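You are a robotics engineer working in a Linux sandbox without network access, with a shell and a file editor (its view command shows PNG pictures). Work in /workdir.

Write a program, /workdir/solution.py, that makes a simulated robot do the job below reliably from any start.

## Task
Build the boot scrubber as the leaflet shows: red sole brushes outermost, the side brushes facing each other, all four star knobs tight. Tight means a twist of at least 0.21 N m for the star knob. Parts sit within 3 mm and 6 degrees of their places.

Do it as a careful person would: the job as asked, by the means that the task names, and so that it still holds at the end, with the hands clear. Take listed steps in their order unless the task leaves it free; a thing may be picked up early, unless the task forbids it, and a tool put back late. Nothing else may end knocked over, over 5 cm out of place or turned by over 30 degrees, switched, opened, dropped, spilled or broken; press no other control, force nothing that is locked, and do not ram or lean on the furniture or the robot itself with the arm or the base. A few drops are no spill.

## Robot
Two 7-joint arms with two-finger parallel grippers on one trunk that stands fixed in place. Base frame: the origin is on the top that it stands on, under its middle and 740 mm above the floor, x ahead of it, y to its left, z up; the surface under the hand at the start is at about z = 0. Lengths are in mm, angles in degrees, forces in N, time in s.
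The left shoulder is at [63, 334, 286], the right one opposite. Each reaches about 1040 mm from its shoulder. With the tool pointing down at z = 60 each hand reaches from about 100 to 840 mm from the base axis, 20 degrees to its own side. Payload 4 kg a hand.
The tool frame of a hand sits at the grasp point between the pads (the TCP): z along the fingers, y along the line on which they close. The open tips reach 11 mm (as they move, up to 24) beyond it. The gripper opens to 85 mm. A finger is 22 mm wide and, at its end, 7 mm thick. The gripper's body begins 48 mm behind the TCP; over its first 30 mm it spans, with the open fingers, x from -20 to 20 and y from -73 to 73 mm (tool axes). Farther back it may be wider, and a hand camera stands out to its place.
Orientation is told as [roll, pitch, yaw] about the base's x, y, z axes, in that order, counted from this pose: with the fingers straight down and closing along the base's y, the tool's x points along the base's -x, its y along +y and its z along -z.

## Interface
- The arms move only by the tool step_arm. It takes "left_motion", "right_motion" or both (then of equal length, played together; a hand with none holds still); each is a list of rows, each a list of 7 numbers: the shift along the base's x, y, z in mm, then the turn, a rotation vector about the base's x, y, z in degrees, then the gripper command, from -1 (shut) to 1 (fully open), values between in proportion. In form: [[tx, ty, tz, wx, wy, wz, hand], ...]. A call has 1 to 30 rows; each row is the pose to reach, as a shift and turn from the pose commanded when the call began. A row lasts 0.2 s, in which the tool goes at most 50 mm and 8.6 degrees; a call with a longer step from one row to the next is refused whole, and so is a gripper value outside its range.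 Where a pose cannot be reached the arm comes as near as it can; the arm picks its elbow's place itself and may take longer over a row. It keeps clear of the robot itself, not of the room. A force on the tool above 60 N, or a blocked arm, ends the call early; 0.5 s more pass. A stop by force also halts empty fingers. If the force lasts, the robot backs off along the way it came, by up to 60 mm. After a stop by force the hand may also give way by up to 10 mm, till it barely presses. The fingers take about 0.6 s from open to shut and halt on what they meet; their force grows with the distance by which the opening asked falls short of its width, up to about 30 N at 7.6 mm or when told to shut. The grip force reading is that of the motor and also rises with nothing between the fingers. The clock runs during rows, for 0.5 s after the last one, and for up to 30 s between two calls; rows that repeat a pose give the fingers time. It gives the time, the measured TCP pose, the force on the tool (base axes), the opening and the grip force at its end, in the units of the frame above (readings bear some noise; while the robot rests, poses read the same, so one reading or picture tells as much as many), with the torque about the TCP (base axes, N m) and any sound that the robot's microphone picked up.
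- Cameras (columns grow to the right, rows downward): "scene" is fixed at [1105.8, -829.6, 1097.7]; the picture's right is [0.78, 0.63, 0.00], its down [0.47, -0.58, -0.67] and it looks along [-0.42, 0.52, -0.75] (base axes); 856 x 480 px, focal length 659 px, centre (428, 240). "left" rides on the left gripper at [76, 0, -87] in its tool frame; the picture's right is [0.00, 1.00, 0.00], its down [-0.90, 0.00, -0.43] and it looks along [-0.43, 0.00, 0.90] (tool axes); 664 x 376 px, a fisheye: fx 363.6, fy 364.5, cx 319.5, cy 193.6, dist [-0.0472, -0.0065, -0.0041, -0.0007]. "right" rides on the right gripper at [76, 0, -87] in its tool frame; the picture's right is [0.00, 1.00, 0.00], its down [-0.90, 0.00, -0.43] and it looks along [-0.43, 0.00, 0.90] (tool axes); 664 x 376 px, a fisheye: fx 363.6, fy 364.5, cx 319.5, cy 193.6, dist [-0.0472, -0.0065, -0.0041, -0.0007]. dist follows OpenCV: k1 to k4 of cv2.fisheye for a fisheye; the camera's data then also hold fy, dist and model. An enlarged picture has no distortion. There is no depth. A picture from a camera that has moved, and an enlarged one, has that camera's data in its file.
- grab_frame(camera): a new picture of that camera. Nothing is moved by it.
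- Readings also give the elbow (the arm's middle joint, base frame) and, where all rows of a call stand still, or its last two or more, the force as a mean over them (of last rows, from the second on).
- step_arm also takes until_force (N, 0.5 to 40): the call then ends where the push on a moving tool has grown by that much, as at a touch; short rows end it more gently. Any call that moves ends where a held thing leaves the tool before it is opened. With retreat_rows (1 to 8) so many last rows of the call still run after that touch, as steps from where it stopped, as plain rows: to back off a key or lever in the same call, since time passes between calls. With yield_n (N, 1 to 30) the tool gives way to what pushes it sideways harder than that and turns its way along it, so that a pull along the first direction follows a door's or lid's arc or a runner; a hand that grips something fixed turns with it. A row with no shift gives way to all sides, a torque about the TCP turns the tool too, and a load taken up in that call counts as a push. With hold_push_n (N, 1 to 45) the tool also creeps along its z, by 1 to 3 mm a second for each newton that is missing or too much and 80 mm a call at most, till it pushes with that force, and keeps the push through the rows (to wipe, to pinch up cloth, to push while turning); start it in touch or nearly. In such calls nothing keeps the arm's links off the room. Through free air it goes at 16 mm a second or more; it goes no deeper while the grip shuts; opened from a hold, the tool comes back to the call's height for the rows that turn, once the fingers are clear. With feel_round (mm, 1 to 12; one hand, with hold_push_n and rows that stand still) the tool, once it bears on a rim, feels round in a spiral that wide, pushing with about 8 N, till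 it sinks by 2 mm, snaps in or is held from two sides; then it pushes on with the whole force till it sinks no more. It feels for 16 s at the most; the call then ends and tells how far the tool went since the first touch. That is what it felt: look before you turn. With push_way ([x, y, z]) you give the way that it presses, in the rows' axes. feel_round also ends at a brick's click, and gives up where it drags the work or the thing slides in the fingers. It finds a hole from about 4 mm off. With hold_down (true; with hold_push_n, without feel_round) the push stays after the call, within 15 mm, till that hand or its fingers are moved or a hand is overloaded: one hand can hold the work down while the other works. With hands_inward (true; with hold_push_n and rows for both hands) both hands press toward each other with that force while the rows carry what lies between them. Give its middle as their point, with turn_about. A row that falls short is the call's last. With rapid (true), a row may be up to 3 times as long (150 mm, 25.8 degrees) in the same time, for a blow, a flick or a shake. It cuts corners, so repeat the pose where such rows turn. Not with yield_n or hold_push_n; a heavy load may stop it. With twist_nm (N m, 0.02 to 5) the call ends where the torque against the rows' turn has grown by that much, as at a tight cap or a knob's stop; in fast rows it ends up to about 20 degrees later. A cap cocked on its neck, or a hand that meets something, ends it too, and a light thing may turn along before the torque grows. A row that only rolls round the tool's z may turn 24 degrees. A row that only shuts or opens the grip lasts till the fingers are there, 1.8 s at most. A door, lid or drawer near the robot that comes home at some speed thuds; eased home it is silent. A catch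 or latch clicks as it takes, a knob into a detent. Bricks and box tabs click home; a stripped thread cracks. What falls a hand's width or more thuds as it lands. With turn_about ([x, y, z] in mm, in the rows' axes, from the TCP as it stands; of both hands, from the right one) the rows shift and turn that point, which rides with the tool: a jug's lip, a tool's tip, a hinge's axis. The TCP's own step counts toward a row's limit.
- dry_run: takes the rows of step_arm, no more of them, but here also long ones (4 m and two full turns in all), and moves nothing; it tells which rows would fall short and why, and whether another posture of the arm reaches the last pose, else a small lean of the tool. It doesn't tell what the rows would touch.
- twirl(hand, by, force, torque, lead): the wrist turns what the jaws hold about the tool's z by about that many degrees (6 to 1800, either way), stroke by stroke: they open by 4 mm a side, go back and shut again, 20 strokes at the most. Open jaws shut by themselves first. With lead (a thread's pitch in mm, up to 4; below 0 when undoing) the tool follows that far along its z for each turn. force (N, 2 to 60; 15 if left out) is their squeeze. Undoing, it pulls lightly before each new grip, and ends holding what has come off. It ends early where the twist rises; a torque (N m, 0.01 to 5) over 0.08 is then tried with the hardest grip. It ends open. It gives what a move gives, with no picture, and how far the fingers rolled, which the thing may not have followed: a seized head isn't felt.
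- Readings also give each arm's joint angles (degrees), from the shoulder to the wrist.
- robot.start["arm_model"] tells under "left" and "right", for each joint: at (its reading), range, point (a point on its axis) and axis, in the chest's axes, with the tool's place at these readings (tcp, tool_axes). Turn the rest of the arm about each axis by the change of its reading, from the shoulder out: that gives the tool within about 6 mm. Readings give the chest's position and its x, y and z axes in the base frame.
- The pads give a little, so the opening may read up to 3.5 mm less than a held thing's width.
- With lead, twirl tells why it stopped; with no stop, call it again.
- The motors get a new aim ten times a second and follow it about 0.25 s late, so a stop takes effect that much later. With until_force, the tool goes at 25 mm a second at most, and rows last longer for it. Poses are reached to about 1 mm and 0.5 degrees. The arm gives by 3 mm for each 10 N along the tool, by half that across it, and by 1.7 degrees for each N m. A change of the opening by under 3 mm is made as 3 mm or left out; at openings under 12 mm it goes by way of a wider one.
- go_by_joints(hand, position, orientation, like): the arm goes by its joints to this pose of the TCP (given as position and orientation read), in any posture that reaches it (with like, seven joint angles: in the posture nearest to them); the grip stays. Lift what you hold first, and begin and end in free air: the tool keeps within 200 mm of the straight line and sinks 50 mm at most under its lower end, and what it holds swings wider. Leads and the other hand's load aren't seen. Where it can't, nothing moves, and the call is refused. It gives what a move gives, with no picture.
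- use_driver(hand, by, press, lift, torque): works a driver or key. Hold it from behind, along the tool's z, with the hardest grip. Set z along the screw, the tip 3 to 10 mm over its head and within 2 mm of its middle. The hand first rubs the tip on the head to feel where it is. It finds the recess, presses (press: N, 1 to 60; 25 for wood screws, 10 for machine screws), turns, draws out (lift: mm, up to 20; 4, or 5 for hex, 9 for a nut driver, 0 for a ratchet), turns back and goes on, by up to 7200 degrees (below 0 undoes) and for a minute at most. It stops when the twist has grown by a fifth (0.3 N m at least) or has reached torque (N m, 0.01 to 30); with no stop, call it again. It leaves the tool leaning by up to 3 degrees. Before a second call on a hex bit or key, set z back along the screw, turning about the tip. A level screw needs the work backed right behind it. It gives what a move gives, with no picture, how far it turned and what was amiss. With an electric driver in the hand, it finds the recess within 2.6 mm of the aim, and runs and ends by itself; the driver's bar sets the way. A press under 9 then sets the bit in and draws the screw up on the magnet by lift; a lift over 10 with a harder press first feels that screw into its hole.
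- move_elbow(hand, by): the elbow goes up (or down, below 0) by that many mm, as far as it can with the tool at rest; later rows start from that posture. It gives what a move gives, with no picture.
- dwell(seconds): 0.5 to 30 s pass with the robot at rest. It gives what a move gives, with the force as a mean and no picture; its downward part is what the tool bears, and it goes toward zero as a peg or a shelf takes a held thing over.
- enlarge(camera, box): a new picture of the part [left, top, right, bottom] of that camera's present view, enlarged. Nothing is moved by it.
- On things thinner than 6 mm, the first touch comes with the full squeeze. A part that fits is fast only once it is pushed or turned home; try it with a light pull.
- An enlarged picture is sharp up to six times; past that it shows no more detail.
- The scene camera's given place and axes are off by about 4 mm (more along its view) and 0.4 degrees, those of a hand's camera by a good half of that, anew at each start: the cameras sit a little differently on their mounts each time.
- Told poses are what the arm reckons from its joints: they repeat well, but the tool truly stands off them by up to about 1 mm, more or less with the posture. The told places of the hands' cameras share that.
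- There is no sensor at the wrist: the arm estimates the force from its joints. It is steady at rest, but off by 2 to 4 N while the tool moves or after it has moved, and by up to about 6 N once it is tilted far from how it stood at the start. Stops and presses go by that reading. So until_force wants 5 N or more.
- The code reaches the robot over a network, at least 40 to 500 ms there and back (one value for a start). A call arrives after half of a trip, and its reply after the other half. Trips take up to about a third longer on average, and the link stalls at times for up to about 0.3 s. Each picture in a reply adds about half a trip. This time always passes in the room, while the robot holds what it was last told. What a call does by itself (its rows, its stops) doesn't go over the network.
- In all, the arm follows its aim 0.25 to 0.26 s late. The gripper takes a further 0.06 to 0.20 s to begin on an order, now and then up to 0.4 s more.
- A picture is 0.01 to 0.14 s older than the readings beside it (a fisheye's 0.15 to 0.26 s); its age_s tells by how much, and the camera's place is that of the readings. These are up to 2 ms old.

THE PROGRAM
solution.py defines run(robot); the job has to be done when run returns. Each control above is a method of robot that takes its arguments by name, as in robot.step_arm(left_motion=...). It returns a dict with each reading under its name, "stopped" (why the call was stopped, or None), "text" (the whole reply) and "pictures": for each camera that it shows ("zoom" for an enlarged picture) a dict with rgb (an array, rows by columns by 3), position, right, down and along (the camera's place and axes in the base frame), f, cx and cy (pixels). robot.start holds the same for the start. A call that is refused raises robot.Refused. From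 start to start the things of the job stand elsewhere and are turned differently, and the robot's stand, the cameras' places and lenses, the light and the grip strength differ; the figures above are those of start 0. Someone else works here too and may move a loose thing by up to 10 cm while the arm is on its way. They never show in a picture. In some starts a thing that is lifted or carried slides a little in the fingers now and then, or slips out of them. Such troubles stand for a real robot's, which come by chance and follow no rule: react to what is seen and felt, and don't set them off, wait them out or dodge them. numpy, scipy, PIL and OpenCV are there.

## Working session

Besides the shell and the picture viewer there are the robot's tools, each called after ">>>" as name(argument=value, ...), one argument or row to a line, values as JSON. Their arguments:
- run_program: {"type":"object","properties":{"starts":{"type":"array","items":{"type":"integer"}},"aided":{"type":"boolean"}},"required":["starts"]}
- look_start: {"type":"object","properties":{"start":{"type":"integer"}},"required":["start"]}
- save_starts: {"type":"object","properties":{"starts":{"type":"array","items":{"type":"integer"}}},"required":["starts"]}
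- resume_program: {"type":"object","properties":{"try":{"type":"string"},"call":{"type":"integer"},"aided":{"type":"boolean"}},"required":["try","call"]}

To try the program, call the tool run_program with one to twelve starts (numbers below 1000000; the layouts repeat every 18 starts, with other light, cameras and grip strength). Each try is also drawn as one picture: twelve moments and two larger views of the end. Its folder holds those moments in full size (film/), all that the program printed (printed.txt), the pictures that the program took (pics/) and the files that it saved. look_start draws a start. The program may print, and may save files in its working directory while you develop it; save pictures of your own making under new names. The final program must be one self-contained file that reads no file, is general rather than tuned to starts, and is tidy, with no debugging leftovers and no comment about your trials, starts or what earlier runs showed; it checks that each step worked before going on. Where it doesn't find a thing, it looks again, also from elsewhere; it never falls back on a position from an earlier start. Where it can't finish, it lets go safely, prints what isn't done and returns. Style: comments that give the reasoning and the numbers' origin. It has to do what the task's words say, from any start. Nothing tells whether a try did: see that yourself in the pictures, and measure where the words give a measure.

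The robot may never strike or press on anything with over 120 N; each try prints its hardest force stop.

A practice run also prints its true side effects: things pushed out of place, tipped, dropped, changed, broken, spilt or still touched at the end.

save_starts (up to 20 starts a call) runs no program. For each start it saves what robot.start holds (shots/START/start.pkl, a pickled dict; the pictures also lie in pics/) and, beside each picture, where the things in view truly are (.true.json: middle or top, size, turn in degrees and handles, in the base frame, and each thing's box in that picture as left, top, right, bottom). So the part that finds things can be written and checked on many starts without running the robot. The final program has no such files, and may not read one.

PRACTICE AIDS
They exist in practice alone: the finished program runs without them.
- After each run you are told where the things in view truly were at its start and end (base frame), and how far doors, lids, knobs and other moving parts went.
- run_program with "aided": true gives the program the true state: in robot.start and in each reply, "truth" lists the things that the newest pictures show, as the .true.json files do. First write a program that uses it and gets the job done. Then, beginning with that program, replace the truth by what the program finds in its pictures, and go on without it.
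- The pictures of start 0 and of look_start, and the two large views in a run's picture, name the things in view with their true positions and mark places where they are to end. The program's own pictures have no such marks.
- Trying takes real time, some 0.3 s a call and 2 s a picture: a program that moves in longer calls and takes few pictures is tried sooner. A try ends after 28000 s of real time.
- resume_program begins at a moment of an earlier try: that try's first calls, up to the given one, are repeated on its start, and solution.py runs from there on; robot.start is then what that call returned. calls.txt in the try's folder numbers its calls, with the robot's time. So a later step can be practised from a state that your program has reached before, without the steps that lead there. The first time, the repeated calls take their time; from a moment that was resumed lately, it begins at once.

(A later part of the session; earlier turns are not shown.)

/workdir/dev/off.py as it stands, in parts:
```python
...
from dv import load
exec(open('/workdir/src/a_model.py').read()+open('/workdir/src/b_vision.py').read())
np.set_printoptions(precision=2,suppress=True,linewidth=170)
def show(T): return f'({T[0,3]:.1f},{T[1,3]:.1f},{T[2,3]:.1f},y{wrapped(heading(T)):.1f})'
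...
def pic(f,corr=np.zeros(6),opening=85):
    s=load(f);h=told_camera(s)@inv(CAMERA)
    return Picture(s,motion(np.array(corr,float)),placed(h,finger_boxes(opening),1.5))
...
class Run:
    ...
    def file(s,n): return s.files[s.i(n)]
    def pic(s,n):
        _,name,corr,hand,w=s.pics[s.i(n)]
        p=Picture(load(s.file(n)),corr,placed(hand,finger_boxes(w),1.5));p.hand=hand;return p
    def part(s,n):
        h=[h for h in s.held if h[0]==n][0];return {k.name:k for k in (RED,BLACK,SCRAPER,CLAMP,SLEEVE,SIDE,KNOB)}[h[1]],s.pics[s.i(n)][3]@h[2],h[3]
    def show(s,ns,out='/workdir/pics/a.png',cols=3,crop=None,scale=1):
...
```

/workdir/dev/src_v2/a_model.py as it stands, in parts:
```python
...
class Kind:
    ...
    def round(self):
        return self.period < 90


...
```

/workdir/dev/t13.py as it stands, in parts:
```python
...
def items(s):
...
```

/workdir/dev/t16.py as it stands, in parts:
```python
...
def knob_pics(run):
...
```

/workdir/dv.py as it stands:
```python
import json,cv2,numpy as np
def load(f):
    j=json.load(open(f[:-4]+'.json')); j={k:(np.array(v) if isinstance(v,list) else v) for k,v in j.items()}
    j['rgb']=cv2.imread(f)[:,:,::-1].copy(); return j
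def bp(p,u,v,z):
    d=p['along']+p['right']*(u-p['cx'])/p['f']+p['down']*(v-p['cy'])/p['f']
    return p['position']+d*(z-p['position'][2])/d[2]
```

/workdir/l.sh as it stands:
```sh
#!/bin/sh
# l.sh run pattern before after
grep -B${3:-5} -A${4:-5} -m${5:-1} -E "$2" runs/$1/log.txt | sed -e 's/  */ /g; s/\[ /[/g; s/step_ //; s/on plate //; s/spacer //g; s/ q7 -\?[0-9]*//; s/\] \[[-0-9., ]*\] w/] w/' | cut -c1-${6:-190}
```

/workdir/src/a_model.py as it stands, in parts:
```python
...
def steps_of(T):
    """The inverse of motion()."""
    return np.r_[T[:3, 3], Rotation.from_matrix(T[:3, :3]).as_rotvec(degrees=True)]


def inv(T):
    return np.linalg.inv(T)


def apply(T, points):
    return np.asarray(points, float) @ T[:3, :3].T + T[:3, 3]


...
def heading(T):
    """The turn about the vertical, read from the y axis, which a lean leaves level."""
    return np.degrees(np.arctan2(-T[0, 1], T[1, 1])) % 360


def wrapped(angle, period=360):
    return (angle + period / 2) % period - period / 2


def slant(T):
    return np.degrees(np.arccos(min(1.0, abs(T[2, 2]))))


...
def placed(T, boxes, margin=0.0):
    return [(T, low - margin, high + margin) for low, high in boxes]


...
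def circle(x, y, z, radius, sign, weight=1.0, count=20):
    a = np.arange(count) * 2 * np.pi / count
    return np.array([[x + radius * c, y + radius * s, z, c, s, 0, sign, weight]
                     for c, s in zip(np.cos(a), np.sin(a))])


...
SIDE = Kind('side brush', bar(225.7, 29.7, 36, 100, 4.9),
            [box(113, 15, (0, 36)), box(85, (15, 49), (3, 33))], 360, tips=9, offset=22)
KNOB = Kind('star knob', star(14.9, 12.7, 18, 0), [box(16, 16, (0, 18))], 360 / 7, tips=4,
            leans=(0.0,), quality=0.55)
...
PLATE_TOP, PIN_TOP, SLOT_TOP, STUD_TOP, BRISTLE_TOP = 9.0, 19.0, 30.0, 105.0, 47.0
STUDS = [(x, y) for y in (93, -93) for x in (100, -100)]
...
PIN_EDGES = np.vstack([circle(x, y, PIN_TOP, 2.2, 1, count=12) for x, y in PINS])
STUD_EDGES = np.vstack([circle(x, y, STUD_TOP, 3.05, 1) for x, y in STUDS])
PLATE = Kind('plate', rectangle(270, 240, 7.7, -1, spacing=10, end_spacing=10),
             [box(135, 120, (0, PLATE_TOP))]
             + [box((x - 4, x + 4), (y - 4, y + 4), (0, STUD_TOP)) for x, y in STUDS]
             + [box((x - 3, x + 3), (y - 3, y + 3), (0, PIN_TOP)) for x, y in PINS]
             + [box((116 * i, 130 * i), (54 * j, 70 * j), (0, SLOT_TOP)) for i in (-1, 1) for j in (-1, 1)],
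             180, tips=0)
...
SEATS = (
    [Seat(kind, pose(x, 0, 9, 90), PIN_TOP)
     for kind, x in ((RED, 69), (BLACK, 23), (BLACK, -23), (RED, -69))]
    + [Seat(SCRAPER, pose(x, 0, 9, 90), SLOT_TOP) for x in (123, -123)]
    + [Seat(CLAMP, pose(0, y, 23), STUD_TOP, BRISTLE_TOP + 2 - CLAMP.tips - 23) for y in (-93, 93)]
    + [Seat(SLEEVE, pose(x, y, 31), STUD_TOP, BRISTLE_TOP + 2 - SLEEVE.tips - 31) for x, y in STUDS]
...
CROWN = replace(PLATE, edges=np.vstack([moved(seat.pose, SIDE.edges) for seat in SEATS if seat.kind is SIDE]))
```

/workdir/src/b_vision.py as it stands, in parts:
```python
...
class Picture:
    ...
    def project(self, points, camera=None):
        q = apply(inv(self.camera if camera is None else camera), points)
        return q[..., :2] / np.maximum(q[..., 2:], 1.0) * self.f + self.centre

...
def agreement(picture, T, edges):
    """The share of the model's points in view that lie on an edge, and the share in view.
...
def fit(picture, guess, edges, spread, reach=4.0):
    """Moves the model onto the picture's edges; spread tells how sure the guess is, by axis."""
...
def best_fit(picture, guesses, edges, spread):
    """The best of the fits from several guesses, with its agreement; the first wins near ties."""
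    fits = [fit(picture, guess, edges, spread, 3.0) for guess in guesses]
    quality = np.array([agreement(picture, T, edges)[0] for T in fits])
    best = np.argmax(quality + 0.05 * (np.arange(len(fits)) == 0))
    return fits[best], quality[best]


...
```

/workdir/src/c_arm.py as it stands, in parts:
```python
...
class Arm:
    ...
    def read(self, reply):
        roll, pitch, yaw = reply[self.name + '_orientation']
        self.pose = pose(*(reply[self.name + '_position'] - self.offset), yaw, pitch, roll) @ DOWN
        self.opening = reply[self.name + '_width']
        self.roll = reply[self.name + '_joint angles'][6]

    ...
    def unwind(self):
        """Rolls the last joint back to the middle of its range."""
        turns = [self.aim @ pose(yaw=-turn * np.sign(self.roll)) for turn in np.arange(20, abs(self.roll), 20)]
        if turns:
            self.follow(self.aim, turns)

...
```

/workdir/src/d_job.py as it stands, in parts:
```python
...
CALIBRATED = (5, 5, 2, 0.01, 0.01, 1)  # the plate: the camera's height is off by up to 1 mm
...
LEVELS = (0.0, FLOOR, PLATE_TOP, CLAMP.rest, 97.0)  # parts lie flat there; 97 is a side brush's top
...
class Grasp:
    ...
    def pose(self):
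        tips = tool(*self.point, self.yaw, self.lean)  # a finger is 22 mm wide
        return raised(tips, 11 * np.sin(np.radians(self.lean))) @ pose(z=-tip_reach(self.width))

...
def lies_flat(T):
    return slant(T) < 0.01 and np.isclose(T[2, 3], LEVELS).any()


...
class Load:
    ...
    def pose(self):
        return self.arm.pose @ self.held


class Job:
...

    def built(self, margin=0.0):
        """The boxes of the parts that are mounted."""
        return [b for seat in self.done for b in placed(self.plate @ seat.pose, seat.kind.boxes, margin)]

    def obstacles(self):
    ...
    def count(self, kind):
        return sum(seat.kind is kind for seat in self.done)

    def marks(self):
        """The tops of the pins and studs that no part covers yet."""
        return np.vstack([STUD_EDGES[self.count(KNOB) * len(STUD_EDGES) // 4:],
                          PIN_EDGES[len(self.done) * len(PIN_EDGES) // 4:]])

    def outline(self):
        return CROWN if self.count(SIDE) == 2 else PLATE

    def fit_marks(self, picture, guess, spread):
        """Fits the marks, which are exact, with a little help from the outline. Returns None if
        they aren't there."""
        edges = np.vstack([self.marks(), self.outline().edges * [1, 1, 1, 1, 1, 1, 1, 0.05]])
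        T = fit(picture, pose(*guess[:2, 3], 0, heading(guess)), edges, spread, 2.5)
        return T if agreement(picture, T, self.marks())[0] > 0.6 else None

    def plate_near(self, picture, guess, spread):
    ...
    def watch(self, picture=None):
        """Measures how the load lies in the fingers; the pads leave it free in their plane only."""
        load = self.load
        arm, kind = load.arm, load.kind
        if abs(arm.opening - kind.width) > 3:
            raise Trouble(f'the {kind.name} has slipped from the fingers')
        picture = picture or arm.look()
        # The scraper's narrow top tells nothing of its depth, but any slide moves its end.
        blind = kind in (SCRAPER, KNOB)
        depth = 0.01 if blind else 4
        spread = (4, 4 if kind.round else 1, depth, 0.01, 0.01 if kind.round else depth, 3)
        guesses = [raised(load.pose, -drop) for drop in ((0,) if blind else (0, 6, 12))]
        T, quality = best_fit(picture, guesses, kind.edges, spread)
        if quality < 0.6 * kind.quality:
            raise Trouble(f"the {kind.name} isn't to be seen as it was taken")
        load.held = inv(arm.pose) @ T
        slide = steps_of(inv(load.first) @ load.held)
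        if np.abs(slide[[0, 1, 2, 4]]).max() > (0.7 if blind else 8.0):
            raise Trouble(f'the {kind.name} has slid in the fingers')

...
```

```bash
cd /workdir && ./l.sh 015_start10 "scraper bar has slid" 9 12 1 170; echo ....; ./l.sh 015_start10 "fingers met something" 9 22 1 190; echo ....;  ./l.sh 015_start17 "264 mm short" 5 22 1 190
```

```text
 HELD scraper bar pic125 slide [-0.7 -0.1 -0. 0. 0. 0.1] <0.3 2.5 144.4 r-0.1 p0.1 y90.1> q [1. 0.42] w 4.7
 measure_plate [pic125] -> True pic125 plate <511.0 -23.7 -0.1 r0.0 p0.0 y0.2> 
 126 r t 230.1 <633.5 -27.0 92.2 r-0.1 p25.4 y-89.8> err [0.2 -0.1 0. ] F [0.1, -2.9, -0.6] w 4.7 
 HELD scraper bar pic127 slide [-0.6 0.1 -0. -0. 0. -0.2] <122.8 -0.3 48.2 r0.1 p0.2 y89.5> q [0.91 0.42] w 4.7
 128 r t 232.6 <633.9 -27.0 77.1 r0.0 p25.4 y-89.3> err [0.3 -0. -0.1] F [1.3, -1.3, -1.4] w 4.7 
 129 r t 234.7 <633.9 -26.9 66.7 r0.1 p25.4 y-89.3> err [0.3 0.1 -0.5] F [1.9, -2.2, -0.4] w 4.7 {'until_force': 8} 
 HELD scraper bar pic130 slide [-0.6 0.1 -0. -0. 0. -0.3] <123.4 -0.0 22.9 r0.0 p0.2 y89.9> q [0.94 0.42] w 4.7
 sinks [23.00 [0. 0. 0.]] -> True pic130 
 131 r t 237.0 <634.2 -27.1 55.5 r-0.1 p25.7 y-89.3> err [0.6 -0.1 2.3] F [1.7, -1.4, 4.4] w 4.7 {'until_force': 12} 
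 !! watch the scraper bar has slid in the fingers
 HELD scraper bar pic132 slide [-0.7 -0.1 -0. -0. 0. -0. ] <123.4 -0.1 11.2 r0.2 p-0.2 y90.1> q [1. 0.42] w 4.7
 !! sinks the scraper bar has slid in the fingers
 133 r t 238.9 <634.1 -27.1 55.4 r-0.1 p25.7 y-89.3> err [0.4 -0.1 1.6] F [1.7, -0.9, 4.8] w 4.7 
 134 r t 242.0 <633.7 -27.1 161.7 r-0.1 p25.8 y-89.3> err [-0.1 -0.1 -0.3] F [-0.3, -2.2, -2.2] w 4.7 
>> set_down [<377.6 -296.7 5.0 r0.0 p0.0 y86.6>] call 134
 135 r t 246.0 <376.1 -299.9 93.4 r-0.1 p25.5 y-93.2> err [-0.6 0.4 -0.8] F [1.1, -2.4, -1.2] w 4.7 
 136 r t 249.2 <376.3 -300.8 58.8 r0.0 p25.8 y-93.2> err [-0.4 -0.5 13.6] F [-0.9, -2.4, -1.6] w 4.7 {'until_force': 10} ["stopped in row 12 (right hand): the force on th
 137 r t 250.4 <376.4 -300.8 58.8 r0.0 p25.8 y-93.2> err [-0.3 -0.5 0. ] F [-0.6, -2.3, 0.2] w 9.9 
 138 r t 252.4 <375.9 -300.5 162.0 r0.2 p25.5 y-93.2> err [-0.7 -0. 0. ] F [0.1, -2.3, 1.3] w 9.9 
 139 r t 255.3 <510.6 -54.3 268.7 r0.1 p25.6 y-89.9> err [-0.4 0.2 -0.2] F [-1.1, -1.6, 0.8] w 85.3 
 measure_plate [pic140] -> True pic140 plate <510.8 -23.7 -0.2 r0.0 p0.0 y0.3> 
 141 r t 257.9 <633.6 -54.7 171.1 r-0.1 p25.5 y-90.0> err [-0.2 -0.7 -0.7] F [-0.5, -1.7, 0.2] w 85.3 
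....
 sits [side brush#12] -> True pic340 [[0.18 0.66 0.03 -0. 0. -0.22] 0.78]
>> install [side brush#13] call 340
>> fetch [side brush#13] call 340
 341 r t 683.3 <420.1 -470.2 300.2 r-0.1 p0.1 y179.8> err [0.1 -0.2 0.2] F [-1.0, -0.6, -0.5] w 85.3 
 342 l t 688.4 <412.1 299.0 159.3 r0.2 p25.6 y89.8> err [-0.3 -0.7 -0.5] F [-4.2, 0.7, 1.9] w 85.3 
 loose [pic343 side brush 4.87] -> [<412.4 268.1 4.7 r0.0 p0.2 y88.3>] pic343 
 inspect [side brush <412.4 268.5 4.9 r0.0 p0.4 y88.4>] -> <412.4 268.0 5.0 r-0.0 p0.0 y88.3> pic343 
 344 l t 691.7 <394.5 254.9 85.4 r-0.1 p25.4 y88.5> err [-0.5 0.7 -0.4] F [-4.0, 0.3, 2.8] w 78.5 
 346 l t 694.9 <395.5 254.1 57.7 r-0.8 p25.5 y88.2> err [0.5 -0.2 22.9] F [-4.2, -0.7, 4.6] w 78.8 {'until_force': 10} ["stopped in row 9 (left hand): the force on the tool changed by as muc
 !! take the fingers met something on the way to the side brush
 347 l t 696.3 <395.1 254.7 56.7 r0.0 p25.5 y88.1> err [0.1 0.4 -1. ] F [-4.7, -0.5, 2.7] w 83.7 
 348 l t 698.3 <394.2 254.7 161.7 r-0.1 p25.4 y88.0> err [-0.8 0.3 -0.3] F [-4.2, -0.9, 2.0] w 83.7 
 349 l t 702.4 <419.8 469.8 299.0 r0.2 p0.0 y180.0> err [-0.2 -0.2 -1. ] F [-2.9, -2.5, 0.9] w 83.7 
 350 r t 706.6 <511.6 -53.7 269.1 r0.0 p25.4 y-89.9> err [0.5 0.4 0.4] F [-1.9, -1.1, -0.4] w 85.3 
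 measure_plate [pic351] -> True pic351 plate <511.1 -23.9 -0.3 r0.0 p0.0 y0.3> 
 352 r t 711.0 <420.2 -470.2 300.3 r0.0 p0.1 y179.7> err [0.2 -0.2 0.3] F [-1.3, -0.8, 0.0] w 85.3 
 353 l t 715.2 <510.5 99.6 214.9 r0.0 p25.8 y90.0> err [-0.1 -0.5 -0.7] F [-6.1, -1.2, 2.0] w 83.7 
 sits [side brush#13] -> False pic354 [[-2.01 -0.49 -1.12 -0. -0. -0.05] 0.10]
>> fetch [side brush#13] call 354
 355 l t 719.5 <419.7 470.0 300.5 r0.0 p0.1 y180.0> err [-0.3 -0. 0.5] F [-1.7, 1.6, -0.1] w 83.7 
 356 r t 723.8 <512.8 -394.6 308.6 r0.1 p25.6 y-90.0> err [0.2 0.1 -0.1] F [-2.7, -2.1, 1.2] w 85.3 
 358 r t 737.6 <420.2 -470.0 300.2 r0.0 p0.1 y179.8> err [0.2 0. 0.2] F [0.1, -0.7, -0.1] w 85.3 
 359 l t 741.8 <509.3 347.1 308.5 r-0.1 p25.6 y89.9> err [-0.3 0. -0.2] F [-5.3, -1.2, 1.3] w 83.7 
 loose [pic360 star knob 5.00] -> [<479.3 424.4 5.0 r0.0 p0.0 y24.0> <549.3 422.3 5.0 r0.0 p0.0 y24.4> <409.3 426.4 5.0 r0.0 p0.0 y22.9> <619.1 420.3 5.0 r0.0 p0.0 y24.2>] pic360 
 loose [pic360 side brush 5.00] -> [<438.0 283.7 5.3 r0.0 p-0.0 y88.9>] pic360 
 loose [pic360 side brush 20.00] -> [<439.0 282.1 11.1 r-0.0 p1.9 y89.3>] pic360 
 loose [pic360 side brush 33.00] -> [<438.0 283.7 5.5 r0.0 p-0.3 y88.9>] pic360 
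 361 l t 754.0 <438.1 315.2 159.9 r-0.1 p25.6 y89.9> err [0.1 0.6 -0.4] F [-3.6, -0.8, 0.5] w 83.7 
 loose [pic362 side brush 5.29] -> [<438.4 283.5 4.9 r-0.0 p0.2 y88.9>] pic362 
 inspect [side brush <438.0 283.7 5.3 r0.0 p-0.0 y88.9>] -> <438.4 283.5 5.0 r-0.0 p0.0 y88.9> pic362 
 363 l t 757.3 <421.2 269.8 86.1 r0.0 p25.2 y89.2> err [0.1 0.3 0.3] F [-4.3, 0.6, 2.2] w 78.8 
 365 l t 761.0 <421.3 268.9 34.8 r-0.1 p25.1 y89.2> err [0.2 -0.6 -0.1] F [-4.7, -0.3, 1.6] w 78.8 {'until_force': 10} 
....
 191 l t 321.9 <664.8 265.9 35.1 r0.0 p25.6 y92.4> err [-0.3 0.4 0. ] F [0.1, -0.5, 2.2] w 23.9 
 193 l t 323.4 <664.7 265.2 65.5 r0.0 p25.6 y92.4> err [-0.3 -0.4 0.4] F [-1.1, -1.6, -1.3] w 23.9 
 take [clamp bar <664.9 271.1 13.0 r0.0 p0.0 y92.5> G(l [665.6 255.2 9. ] y93 l26 w24/38)] -> True pic192 
>> mount [clamp bar#7] call 193
 194 l t 325.0 <657.0 240.5 164.5 r0.0 p25.8 y100.1> err [82.5 249.3 -23.9] F [0.6, 0.3, 0.7] w 0.0 ['stopped in row 5 (left hand): the held thing left the tool; the commanded pose is now th
 !! mount the left hand ended 264 mm short (stopped in row 5 (left hand): the held thing left the tool; the commanded pose is now the measured one)
 195 l t 326.2 <657.0 240.6 164.5 r-0.1 p25.8 y100.1> err [-0. 0.1 -0. ] F [0.6, 0.3, 0.7] w 0.0 
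 196 l t 329.7 <420.3 470.0 300.7 r0.3 p0.1 y-179.8> err [0.3 0. 0.7] F [0.8, -1.8, -1.2] w 0.0 
 197 r t 333.7 <575.4 -39.4 268.0 r0.1 p25.8 y-89.9> err [-0.4 0.5 -0.5] F [0.7, 1.4, -2.5] w 84.7 
 measure_plate [pic198] -> True pic198 plate <575.3 -8.8 -0.3 r0.0 p0.0 y-3.8> 
 199 r t 337.6 <419.8 -470.1 300.5 r-0.1 p0.1 y179.8> err [-0.2 -0.1 0.5] F [-1.7, 2.4, -0.2] w 84.7 
 200 l t 341.8 <581.6 114.4 149.6 r-0.1 p25.3 y90.1> err [0.2 -0.5 -0.1] F [0.5, -1.3, 0.5] w 85.1 
 sits [clamp bar#7] -> False pic201 [[0.23 0.06 -4.4 -0. -0. 0.19] 0.14]
>> fetch [clamp bar#7] call 201
 202 l t 345.9 <419.6 471.1 299.7 r-0.2 p0.0 y179.9> err [-0.4 1.1 -0.3] F [0.7, -0.3, -1.4] w 85.1 
 203 r t 349.9 <552.9 -378.9 308.6 r0.1 p25.8 y-89.9> err [0.1 0. -0.1] F [0.3, 0.2, -1.5] w 84.7 
 loose [pic204 sleeve 5.00] -> [<634.6 -437.5 5.0 r0.0 p0.0 y0.3> <495.0 -438.6 5.0 r0.0 p0.0 y0.0> <564.8 -438.0 5.0 r0.0 p0.0 y-0.0>] pic204 
 205 r t 366.1 <419.4 -470.1 300.2 r0.1 p0.1 y180.0> err [-0.6 -0.1 0.2] F [-1.2, 1.8, -2.1] w 84.7 
 206 l t 370.2 <597.6 360.6 308.4 r-0.3 p25.5 y89.8> err [-0.2 -0.7 -0.4] F [-0.6, -0.1, 1.6] w 85.1 
 loose [pic207 star knob 5.00] -> [<562.0 424.9 5.0 r0.0 p0.0 y28.0> <631.8 427.9 5.0 r0.0 p0.0 y27.1> <491.8 421.6 5.0 r0.0 p0.0 y26.5> <701.7 431.2 5.0 r0.0 p0.0 y28.3>] pic207 
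 loose [pic207 clamp bar 13] -> [<666.3 267.8 15.9 r-0.0 p-2.4 y95.4>] pic207 
 loose [pic207 side brush 5.00] -> [<506.4 264.5 5.7 r0.0 p-0.6 y92.4> <606.0 269.0 5.6 r0.0 p-0.7 y92.6>] pic207 
 loose [pic207 clamp bar 20.00] -> [<666.2 267.7 16.3 r-0.0 p-2.7 y95.5>] pic207 
 208 l t 384.4 <666.6 298.4 142.7 r0.0 p25.6 y89.8> err [0.3 0.1 -0.2] F [-0.7, -0.9, 2.7] w 85.1 
 loose [pic209 clamp bar 15.95] -> [<666.8 268.1 12.5 r0.0 p0.4 y95.0>] pic209 
 inspect [clamp bar <666.3 267.8 15.9 r-0.0 p-2.4 y95.4>] -> <666.8 267.8 13.0 r-0.0 p0.0 y95.0> pic209 
 210 l t 387.1 <667.3 262.1 58.1 r-0.1 p25.6 y94.9> err [0. 0. 0.] F [0.3, -1.0, 1.2] w 37.6 
 212 l t 389.2 <667.5 262.0 34.9 r-0.1 p25.6 y94.9> err [0.2 0. -0.2] F [-0.6, -0.8, 1.0] w 37.6 {'until_force': 10} 
```

```bash
cd /workdir && cat > dev/t17.py <<'EOF'
exec(open('/workdir/dev/t16.py').read().split("if __name__")[0])
def built(P,m): return [b for s in SEATS[:14] for b in placed(P@s.pose,s.kind.boxes,m)]
rows=[]
for run in ('012_start4','012_start7','015_start10','015_start17'):
    R,P,out=knob_pics(run);row=[]
    for n,seat,v in out[:4]:
        p=R.pic(n);x,y=STUDS[seat-14]
        k,TK,_=R.part(n);p.blocks+=placed(TK,KNOB.boxes,1)+built(P,-1)
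        res=[]
        for name,e in (('rim',PLATE.edges),('both',np.vstack([PLATE.edges,CROWN.edges*[1,1,1,1,1,1,1,.2]]))):
            T=fit(p,P,e,(5,5,.5,.01,.01,1),4)
            res.append(f'{name} {(apply(inv(P)@T,[x,y,0])-[x,y,0]).round(1)} yaw {wrapped(heading(T)-heading(P)):.1f} {np.round(agreement(p,T,e),2)}')
        S=P@pose(x,y)
        side=circle(0,0,104.2,3.9,-1,count=32);eye=apply(inv(S),p.camera[:3,3])[:2];side=side[side[:,3:5]@eye<0.3*np.linalg.norm(eye)]
        e=np.vstack([circle(0,0,105,3.05,0),side])
        ds=[]
        for dx,dy in ((0,0),(1.5,0),(-1.5,0),(0,1.5),(0,-1.5)):
            T=fit(p,S@pose(dx,dy),e,(3,3,.01,.01,.01,.01),2.0);ds.append((agreement(p,T,e)[0],T))
        q,T=max(ds,key=lambda a:a[0])
        print(run,n,seat,*res,'| stud',[tuple((inv(S)@d[1])[:2,3].round(1).tolist())+(round(d[0],2),) for d in ds],sep=' ')
        uv=p.project(apply(P,[x,y,105]));im=cv2.imread(R.file(n))
        c=cv2.resize(cv2.getRectSubPix(im,(48,48),tuple(map(float,uv))),(240,240),interpolation=cv2.INTER_CUBIC)
        for q in p.project(apply(T,e[:,:3])): cv2.circle(c,tuple(((q-uv)*5+119.5).astype(int).tolist()),1,(0,255,0),-1)
        row.append(c)
    rows+=row
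while len(rows)%4: rows.append(0*rows[0])
cv2.imwrite('pics/a.png',np.vstack([np.hstack(rows[i:i+4]) for i in range(0,len(rows),4)]))
EOF
python3 dev/t17.py | sed 's/np.float64//g; s/  */ /g'
```

```text
012_start4 371 14 rim [-0. 1.5 -0.1] yaw -0.1 [1. 0.26] both [ 0. 1.3 -0.4] yaw -0.1 [0.85 0.21] | stud [(-0.3, 1.4, (0.71)), (-0.3, 1.4, (0.7)), (-0.3, 1.4, (0.71)), (-0.3, 1.4, (0.7)), (0.1, -1.0, (0.35))]
012_start4 413 15 rim [ 0.6 0.3 -0. ] yaw -0.2 [0.75 0.08] both [1.2 2.6 0.1] yaw -0.3 [0.55 0.24] | stud [(0.6, 1.6, (0.69)), (0.6, 1.6, (0.69)), (0.6, 1.6, (0.69)), (0.6, 1.6, (0.69)), (0.1, -1.6, (0.32))]
012_start4 455 16 rim [ 0.2 2.2 -0.2] yaw -0.0 [1. 0.53] both [ 0.2 2.8 -0.4] yaw -0.0 [0.66 0.51] | stud [(0.2, 1.2, (0.28)), (1.0, 1.2, (0.35)), (-1.3, 0.6, (0.26)), (-0.0, 2.1, (0.75)), (0.5, -0.5, (0.27))]
012_start7 398 14 rim [ 0.2 0.4 -0.1] yaw 0.2 [1. 0.29] both [ 0.2 0.1 -0.3] yaw 0.2 [0.77 0.33] | stud [(-0.1, 0.4, (0.93)), (-0.1, 0.4, (0.93)), (-0.1, 0.4, (0.93)), (-0.1, 0.4, (0.93)), (-0.1, 0.4, (0.94))]
012_start7 440 15 rim [ 0.8 -0.2 -0. ] yaw 0.1 [1. 0.06] both [ 1.6 1. -0.1] yaw -0.1 [0.64 0.24] | stud [(0.6, -0.2, (0.86)), (0.6, -0.2, (0.84)), (0.6, -0.2, (0.85)), (0.6, -0.2, (0.88)), (0.6, -0.2, (0.84))]
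015_start10 391 14 rim [-0.6 1. 0.1] yaw 0.3 [1. 0.27] both [-0.6 0.7 -0.3] yaw 0.3 [0.78 0.24] | stud [(-0.8, 1.2, (0.82)), (-0.8, 1.2, (0.82)), (-0.8, 1.2, (0.81)), (-0.8, 1.2, (0.82)), (-0.3, -1.2, (0.36))]
015_start10 438 15 rim [-1.1 -0.5 0. ] yaw 0.3 [0.86 0.07] both [-0.1 1.2 -0. ] yaw 0.0 [0.63 0.26] | stud [(-0.9, 0.1, (0.79)), (0.2, -0.3, (0.32)), (-0.9, 0.1, (0.78)), (-0.9, 0.1, (0.79)), (-0.9, 0.1, (0.79))]
015_start10 512 16 rim [0.8 0.7 0.2] yaw 0.0 [1. 0.29] both [0.7 0.9 0.1] yaw 0.0 [0.78 0.28] | stud [(0.6, 0.4, (0.61)), (0.6, 0.4, (0.54)), (0.2, 0.4, (0.73)), (0.2, 0.4, (0.73)), (0.5, 0.1, (0.72))]
015_start17 365 14 rim [0.5 0.1 0.1] yaw 0.1 [1. 0.29] both [ 0.4 -0.6 -0.1] yaw 0.1 [0.76 0.28] | stud [(0.2, 0.2, (0.82)), (0.2, 0.2, (0.83)), (0.2, 0.2, (0.82)), (0.2, 0.2, (0.82)), (0.2, 0.2, (0.81))]
015_start17 419 15 rim [ 0.3 -0.2 -0. ] yaw 0.1 [1. 0.06] both [0.2 1.5 0. ] yaw 0.1 [0.59 0.26] | stud [(0.2, 0.5, (0.72)), (0.2, 0.5, (0.67)), (0.3, 0.5, (0.68)), (0.2, 0.5, (0.73)), (0.2, 0.5, (0.72))]
015_start17 478 16 rim [0.2 0.4 0.1] yaw 0.0 [1. 0.29] both [ 0.2 0.7 -0.3] yaw -0.0 [0.82 0.26] | stud [(0.1, 0.6, (0.55)), (0.2, 0.6, (0.53)), (0.1, 0.6, (0.59)), (0.2, 0.6, (0.51)), (0.1, 0.6, (0.57))]
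```

View /workdir/pics/a.png

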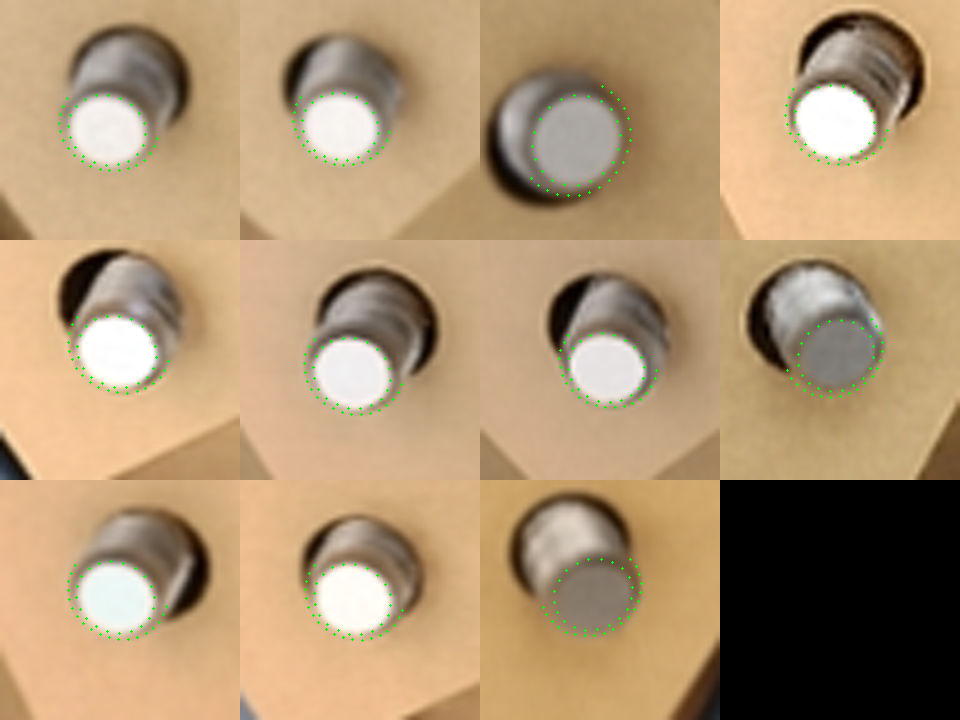

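```bash
cd /workdir && python3 - <<'EOF'
import re
def sub(p,a,b,n=1):
    s=open(p).read();assert s.count(a)>=1,(p,a);open(p,'w').write(s.replace(a,b))
A,B,C,D=['src/%s.py'%n for n in ('a_model','b_vision','c_arm','d_job')]
sub(A,"""STUD_EDGES = np.vstack([circle(x, y, STUD_TOP, 3.05, 1) for x, y in STUDS])
""","""STUD_EDGES = np.vstack([circle(x, y, STUD_TOP, 3.05, 1) for x, y in STUDS])
# Before a side brush's wood a stud's top may be dull or bright, but its chamfer is always darker.
STUB_EDGES = np.vstack([np.vstack([circle(x, y, STUD_TOP, 3.05, 0), circle(x, y, STUD_TOP - 0.8, 3.9, -1)])
                        for x, y in STUDS])
""")
sub(D,"""        return np.vstack([STUD_EDGES[self.count(KNOB) * len(STUD_EDGES) // 4:],
                          PIN_EDGES[len(self.done) * len(PIN_EDGES) // 4:]])
""","""        if self.count(SIDE) == 2:
            return STUB_EDGES[self.count(KNOB) * len(STUB_EDGES) // 4:]
        return np.vstack([STUD_EDGES, PIN_EDGES[len(self.done) * len(PIN_EDGES) // 4:]])
""")
sub(D,'''        """Fits the marks, which are exact, with a little help from the outline. Returns None if
        they aren't there."""
        edges = np.vstack([self.marks(), self.outline().edges * [1, 1, 1, 1, 1, 1, 1, 0.05]])
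        T = fit(picture, pose(*guess[:2, 3], 0, heading(guess)), edges, spread, 2.5)
        return T if agreement(picture, T, self.marks())[0] > 0.6 else None
''','''        """Fits the marks, which are exact, with a little help from the rim. Returns None if they
        aren't there."""
        edges = np.vstack([self.marks(), PLATE.edges * [1, 1, 1, 1, 1, 1, 1, 0.2]])
        picture.blocks += self.built(-1.0, guess)
        guesses = [pose(*guess[:2, 3] + shift, 0, heading(guess))
                   for shift in ((0, 0), (1.5, 0), (-1.5, 0), (0, 1.5), (0, -1.5))]
        T, _ = best_fit(picture, guesses, edges, spread)
        return T if agreement(picture, T, self.marks())[0] > 0.45 else None
''')
sub(D,'''    def built(self, margin=0.0):
        """The boxes of the parts that are mounted."""
        return [b for seat in self.done for b in placed(self.plate @ seat.pose, seat.kind.boxes, margin)]
''','''    def built(self, margin=0.0, plate=None):
        """The boxes of the parts that are mounted."""
        plate = self.plate if plate is None else plate
        return [b for seat in self.done for b in placed(plate @ seat.pose, seat.kind.boxes, margin)]
''')
sub(D,"return slant(T) < 0.01 and np.isclose(T[2, 3], LEVELS).any()","return slant(T) < 0.2 and np.isclose(T[2, 3], LEVELS, atol=0.1).any()")
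sub(D,"(0.7 if blind else 8.0)","(2.0 if blind else 8.0)")
sub(C,'''        """Rolls the last joint back to the middle of its range."""
        turns = [self.aim @ pose(yaw=-turn * np.sign(self.roll)) for turn in np.arange(20, abs(self.roll), 20)]
''','''        """Rolls the last joint back to the middle of its range. The arms' joints are mirrored."""
        way = -np.sign(self.roll) * self.side
        turns = [self.aim @ pose(yaw=way * turn) for turn in np.arange(20, abs(self.roll), 20)]
''')
EOF
cat > dev/t18.py <<'EOF'
exec(open('/workdir/dev/off.py').read())
exec(open('/workdir/src/c_arm.py').read()+open('/workdir/src/d_job.py').read())
import re
for run in sys.argv[1:]:
    R=Run(run);L=open(R.d+'/log.txt').read().split('\n');seat=0;items=[]
    for l in L:
        m=re.match(r'>> install \[.*#(\d+)',l)
        if m: seat=int(m[1])
        m=re.match(r'\s+measure_plate \[pic(\d+)\] -> (\w+) .*plate <(\S+) (\S+) (\S+) .* y(\S+)>',l)
        if m: items.append((int(m[1]),seat,[float(m[i]) for i in (3,4,5,6)]))
    P=pose(*np.median([v for n,s,v in items if s<14],0))
    print(run,show(P))
    for n,seat,v in items[:24]:
        j=Job.__new__(Job);j.done=SEATS[:seat];j.plate=P;p=R.pic(n)
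        try: k,TK,_=R.part(n);p.blocks+=placed(TK,k.boxes,1)
        except IndexError: pass
        T=j.fit_marks(p,P,CALIBRATED)
        S=SEATS[seat].pose
        f=lambda T:steps_of(inv(P@S)@T@S)[[0,1,2,5]].round(1)
        print('  ',n,seat,'old',f(pose(*v)),'new',None if T is None else (f(T),np.round(agreement(p,T,j.marks()),2)))
EOF
python3 dev/t18.py 015_start17 015_start10 012_start4 | sed 's/array//g; s/  */ /g'
```

```text
015_start17 (575.4,-8.8,-0.3,y-3.7)
 41 0 old [0.2 0.1 0.1 0. ] new (([ 0.2, 0.1, 0. , -0. ]), ([1. , 0.36]))
 62 1 old [ 0. 0. -0.2 0. ] new (([ 0. , 0. , -0.2, -0. ]), ([1. , 0.34]))
 83 2 old [ 0. 0.1 0. -0.1] new (([ 0. , 0.1, -0. , -0.1]), ([1. , 0.41]))
 104 3 old [ 0.2 0. 0.1 -0.1] new (([ 0.2, -0. , 0.1, -0.1]), ([1. , 0.5]))
 125 4 old [-0.1 -0.2 0. 0. ] new (([-0.1, -0.2, -0. , -0. ]), ([1. , 0.5]))
 146 5 old [ 0.2 -0.1 -0.1 0. ] new (([ 0.3, -0.1, -0.1, -0. ]), ([1. , 0.5]))
 172 6 old [ 0.6 -0.3 -0.2 0.1] new (([ 0.6, -0.2, -0.2, 0.1]), ([1. , 0.5]))
 198 7 old [ 0.1 -0. 0. -0.1] new (([ 0.1, 0. , 0. , -0.1]), ([1. , 0.68]))
 217 7 old [ 0.4 -0.1 -0.1 0.1] new (([ 0.4, -0.1, -0.1, 0.1]), ([1. , 0.5]))
 239 8 old [-0. 0.1 0. 0. ] new (([ 0.1, 0.1, -0. , -0. ]), ([1. , 0.5]))
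 260 9 old [-0. 0.6 -0.3 0. ] new (([-0. , 0.7, -0.4, -0. ]), ([1. , 0.25]))
 281 10 old [-0.1 0.2 -0.4 0. ] new (([-0.2, 0.1, -0.4, -0. ]), ([1. , 0.5]))
 300 11 old [-0.4 0.6 -0.1 0. ] new (([-0.4, 0.6, -0.1, -0. ]), ([1. , 0.5]))
 321 12 old [ 0.6 -0.5 0. 0.1] new (([ 0.7, -0.5, 0. , 0.1]), ([1. , 0.5]))
 344 13 old [0. 0.5 0. 0.1] new (([ 0. , 0.5, -0. , 0.1]), ([0.8, 0.5]))
 365 14 old [ 0.2 0.3 -0.1 0.4] new (([0.3, 0.3, 0.3, 0.2]), ([0.87, 0.25]))
 419 15 old [ 0. 0.9 -0.9 0.6] new (([0.3, 0.5, 0.1, 0.1]), ([0.7 , 0.33]))
 478 16 old [3.2 5.2 0.4 1.2] new (([-0.2, 0.5, 0.3, -0.2]), ([0.66, 0.5 ]))
 531 16 old [5.6 4.5 0.3 1.1] new (([-0.2, 0.4, 0.1, -0.1]), ([0.78, 0.5 ]))
 577 16 old [5.6 4.5 0.3 1.1] new (([-0. , 0.2, 0. , -0.2]), ([0.7, 0.5]))
 616 16 old [-0.2 0.2 0.6 -0.4] new (([-0.3, 0. , 0.1, -0.2]), ([0.81, 0.42]))
 643 16 old [-0.2 0. 0.5 -0.4] new (([-0.3, -0.1, 0.1, -0.2]), ([0.8 , 0.38]))
 670 16 old [-0.2 0. 0.5 -0.4] new (([-0.6, 0. , 0.1, -0.3]), ([0.78, 0.48]))
 705 16 old [-0.1 0.4 0.4 -0.4] new (([-0.4, 0.1, -0.1, -0.3]), ([0.79, 0.45]))
015_start10 (511.1,-23.9,-0.2,y0.3)
 41 0 old [-0. -0.2 0. -0. ] new (([ 0. , -0.2, 0. , -0. ]), ([0.96, 0.36]))
 62 1 old [-0.4 0.1 0.1 -0. ] new (([-0.4, 0.1, 0.1, -0. ]), ([0.93, 0.34]))
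 83 2 old [-0.1 0. 0.1 -0.1] new (([-0.1, 0. , 0.1, -0.1]), ([0.93, 0.41]))
 104 3 old [-0. -0.2 0. -0. ] new (([ 0.1, -0.2, 0. , -0. ]), ([0.93, 0.5 ]))
 125 4 old [-0. 0.1 0.1 -0.1] new (([ 0.1, 0.1, 0.1, -0.1]), ([1. , 0.5]))
 140 4 old [ 0.2 0.3 0. -0. ] new (([ 0.2, 0.3, -0. , -0. ]), ([1. , 0.6]))
 154 4 old [-0.2 0. -0.2 -0. ] new (([-0.2, 0.1, -0.2, -0. ]), ([1. , 0.5]))
 175 5 old [-0.2 -0.1 -0.1 -0. ] new (([-0.1, -0.1, -0.1, -0. ]), ([1. , 0.5]))
 201 6 old [ 0.3 1.3 -0.2 0.2] new (([ 0.4, 1.4, -0.2, 0.2]), ([0.88, 0.5 ]))
 224 7 old [-0.5 0.7 -0. 0.3] new (([-0.4, 0.7, -0. , 0.2]), ([0.88, 0.5 ]))
 246 8 old [-0.1 0.4 -0.5 -0. ] new (([-0.1, 0.5, -0.5, -0. ]), ([1. , 0.5]))
 267 9 old [-0.1 -0.7 -0.8 0.1] new (([-0.1, -0.7, -0.9, 0.1]), ([1. , 0.25]))
 288 10 old [ 0. 0.6 0.3 -0. ] new (([0.1, 0.6, 0.3, 0. ]), ([1. , 0.44]))
 307 11 old [ 0.3 -1. 0.3 -0. ] new (([ 0.4, -1.1, 0.3, 0. ]), ([1. , 0.5]))
 328 12 old [ 0.5 0.6 -0.1 0.3] new (([ 0.4, 0.6, -0.1, 0.2]), ([0.9, 0.5]))
 351 13 old [ 0. 0. -0.1 -0. ] new (([-0. , -0.1, -0.2, -0. ]), ([1. , 0.59]))
 370 13 old [ 0.5 -0.8 -0. 0.3] new (([ 0.4, -0.8, 0. , 0.3]), ([0.8, 0.5]))
 391 14 old [-1.1 2. -1.2 0.5] new (([-0.7, 1.4, 0.1, 0.3]), ([0.9 , 0.25]))
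 438 15 old [-1.1 1. -1.1 0.7] new (([-0.9, 0.5, -0.1, 0.2]), ([0.78, 0.33]))
 512 16 old [ 1.1 3.4 -1.1 0.7] new (([ 0.7, 0.8, 0.9, -0. ]), ([0.71, 0.5 ]))
012_start4 (491.4,-10.9,0.0,y4.9)
 42 0 old [-0.3 -0.4 0. 0. ] new (([-0.2, -0.4, -0.5, 0. ]), ([1. , 0.36]))
 62 1 old [-0.3 -0.4 0. 0. ] new (([-0.2, -0.4, -0.7, -0. ]), ([1. , 0.34]))
 82 2 old [-0.2 -0.5 0. 0. ] new (([-0.1, -0.5, -0.3, -0. ]), ([1. , 0.41]))
 102 3 old [-0. -0.4 0. 0. ] new (([ 0.1, -0.3, -0.7, -0. ]), ([1. , 0.5]))
 122 4 old [-0.1 -0.2 0. 0. ] new (([ 0.1, -0. , -0.7, -0. ]), ([1. , 0.5]))
 142 5 old [-0.5 -0.7 0. 0. ] new (([-0.2, -0.5, -0.7, -0. ]), ([1. , 0.5]))
 167 6 old [-0.3 1.4 0. -0.1] new (([-0.3, 1.5, -0. , -0.1]), ([1. , 0.5]))
 189 7 old [-0.2 1.6 0. -0.1] new (([-0.2, 1.7, -0.2, -0. ]), ([0.94, 0.5 ]))
 210 8 old [ 0. 0. 0. -0.] new (([-0. , 0.1, -0.2, -0. ]), ([1. , 0.5]))
 230 9 old [ 0. 0.4 0. -0. ] new (([-0. , 0.4, -0.2, 0. ]), ([1. , 0.25]))
 250 10 old [-0.4 0.2 0. -0. ] new (([-0.4, 0.2, -0.2, -0. ]), ([1. , 0.5]))
 276 11 old [-0. 0. 0. -0.] new (([-0. , 0.1, -0.1, -0.1]), ([1. , 0.5]))
 295 12 old [-0.6 1.6 0. -0.1] new (([-0.5, 1.6, 0.1, -0.1]), ([0.97, 0.5 ]))
 318 13 old [ 0.1 -1.5 0. -0. ] new (([ 0.1, -1.5, 0.3, -0. ]), ([0.8, 0.5]))
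 337 13 old [-0.5 0.4 0. -0.1] new (([-0.4, 0.3, -0.3, -0.1]), ([0.87, 0.75]))
 347 13 old [ 0.1 -1.7 0. -0. ] new (([ 0.1, -1.6, 0.4, -0. ]), ([0.8, 0.5]))
 371 14 old [-0.3 1.6 0. -0. ] new (([-0.3, 1.7, -0.1, 0. ]), ([0.82, 0.25]))
 413 15 old [ 0.5 1.9 0. -0.1] new (([ 0.6, 1.9, 0. , -0.2]), ([0.72, 0.33]))
 455 16 old [-0.1 2.4 0. -0.1] new (([-0.1, 2.3, -0. , -0.1]), ([0.8, 0.5]))
 496 17 old [-0.1 2.8 0. -0.1] new (([ 0.6, 0.2, -0.3, -0. ]), ([0.83, 1. ]))
 519 17 old [-0.1 2.8 0. -0.1] new (([ 0.7, 0.3, -0.3, -0.1]), ([0.72, 1. ]))
 542 17 old [-0.1 2.8 0. -0.1] new (([ 0.6, 0.2, -0.4, -0. ]), ([0.75, 1. ]))
 565 17 old [-0.1 2.8 0. -0.1] new (([ 0.8, 0.4, -0.3, -0.1]), ([0.72, 1. ]))
 588 17 old [-0.1 2.8 0. -0.1] new (([ 0.3, 0.5, -0.4, -0. ]), ([0.77, 0.95]))
```

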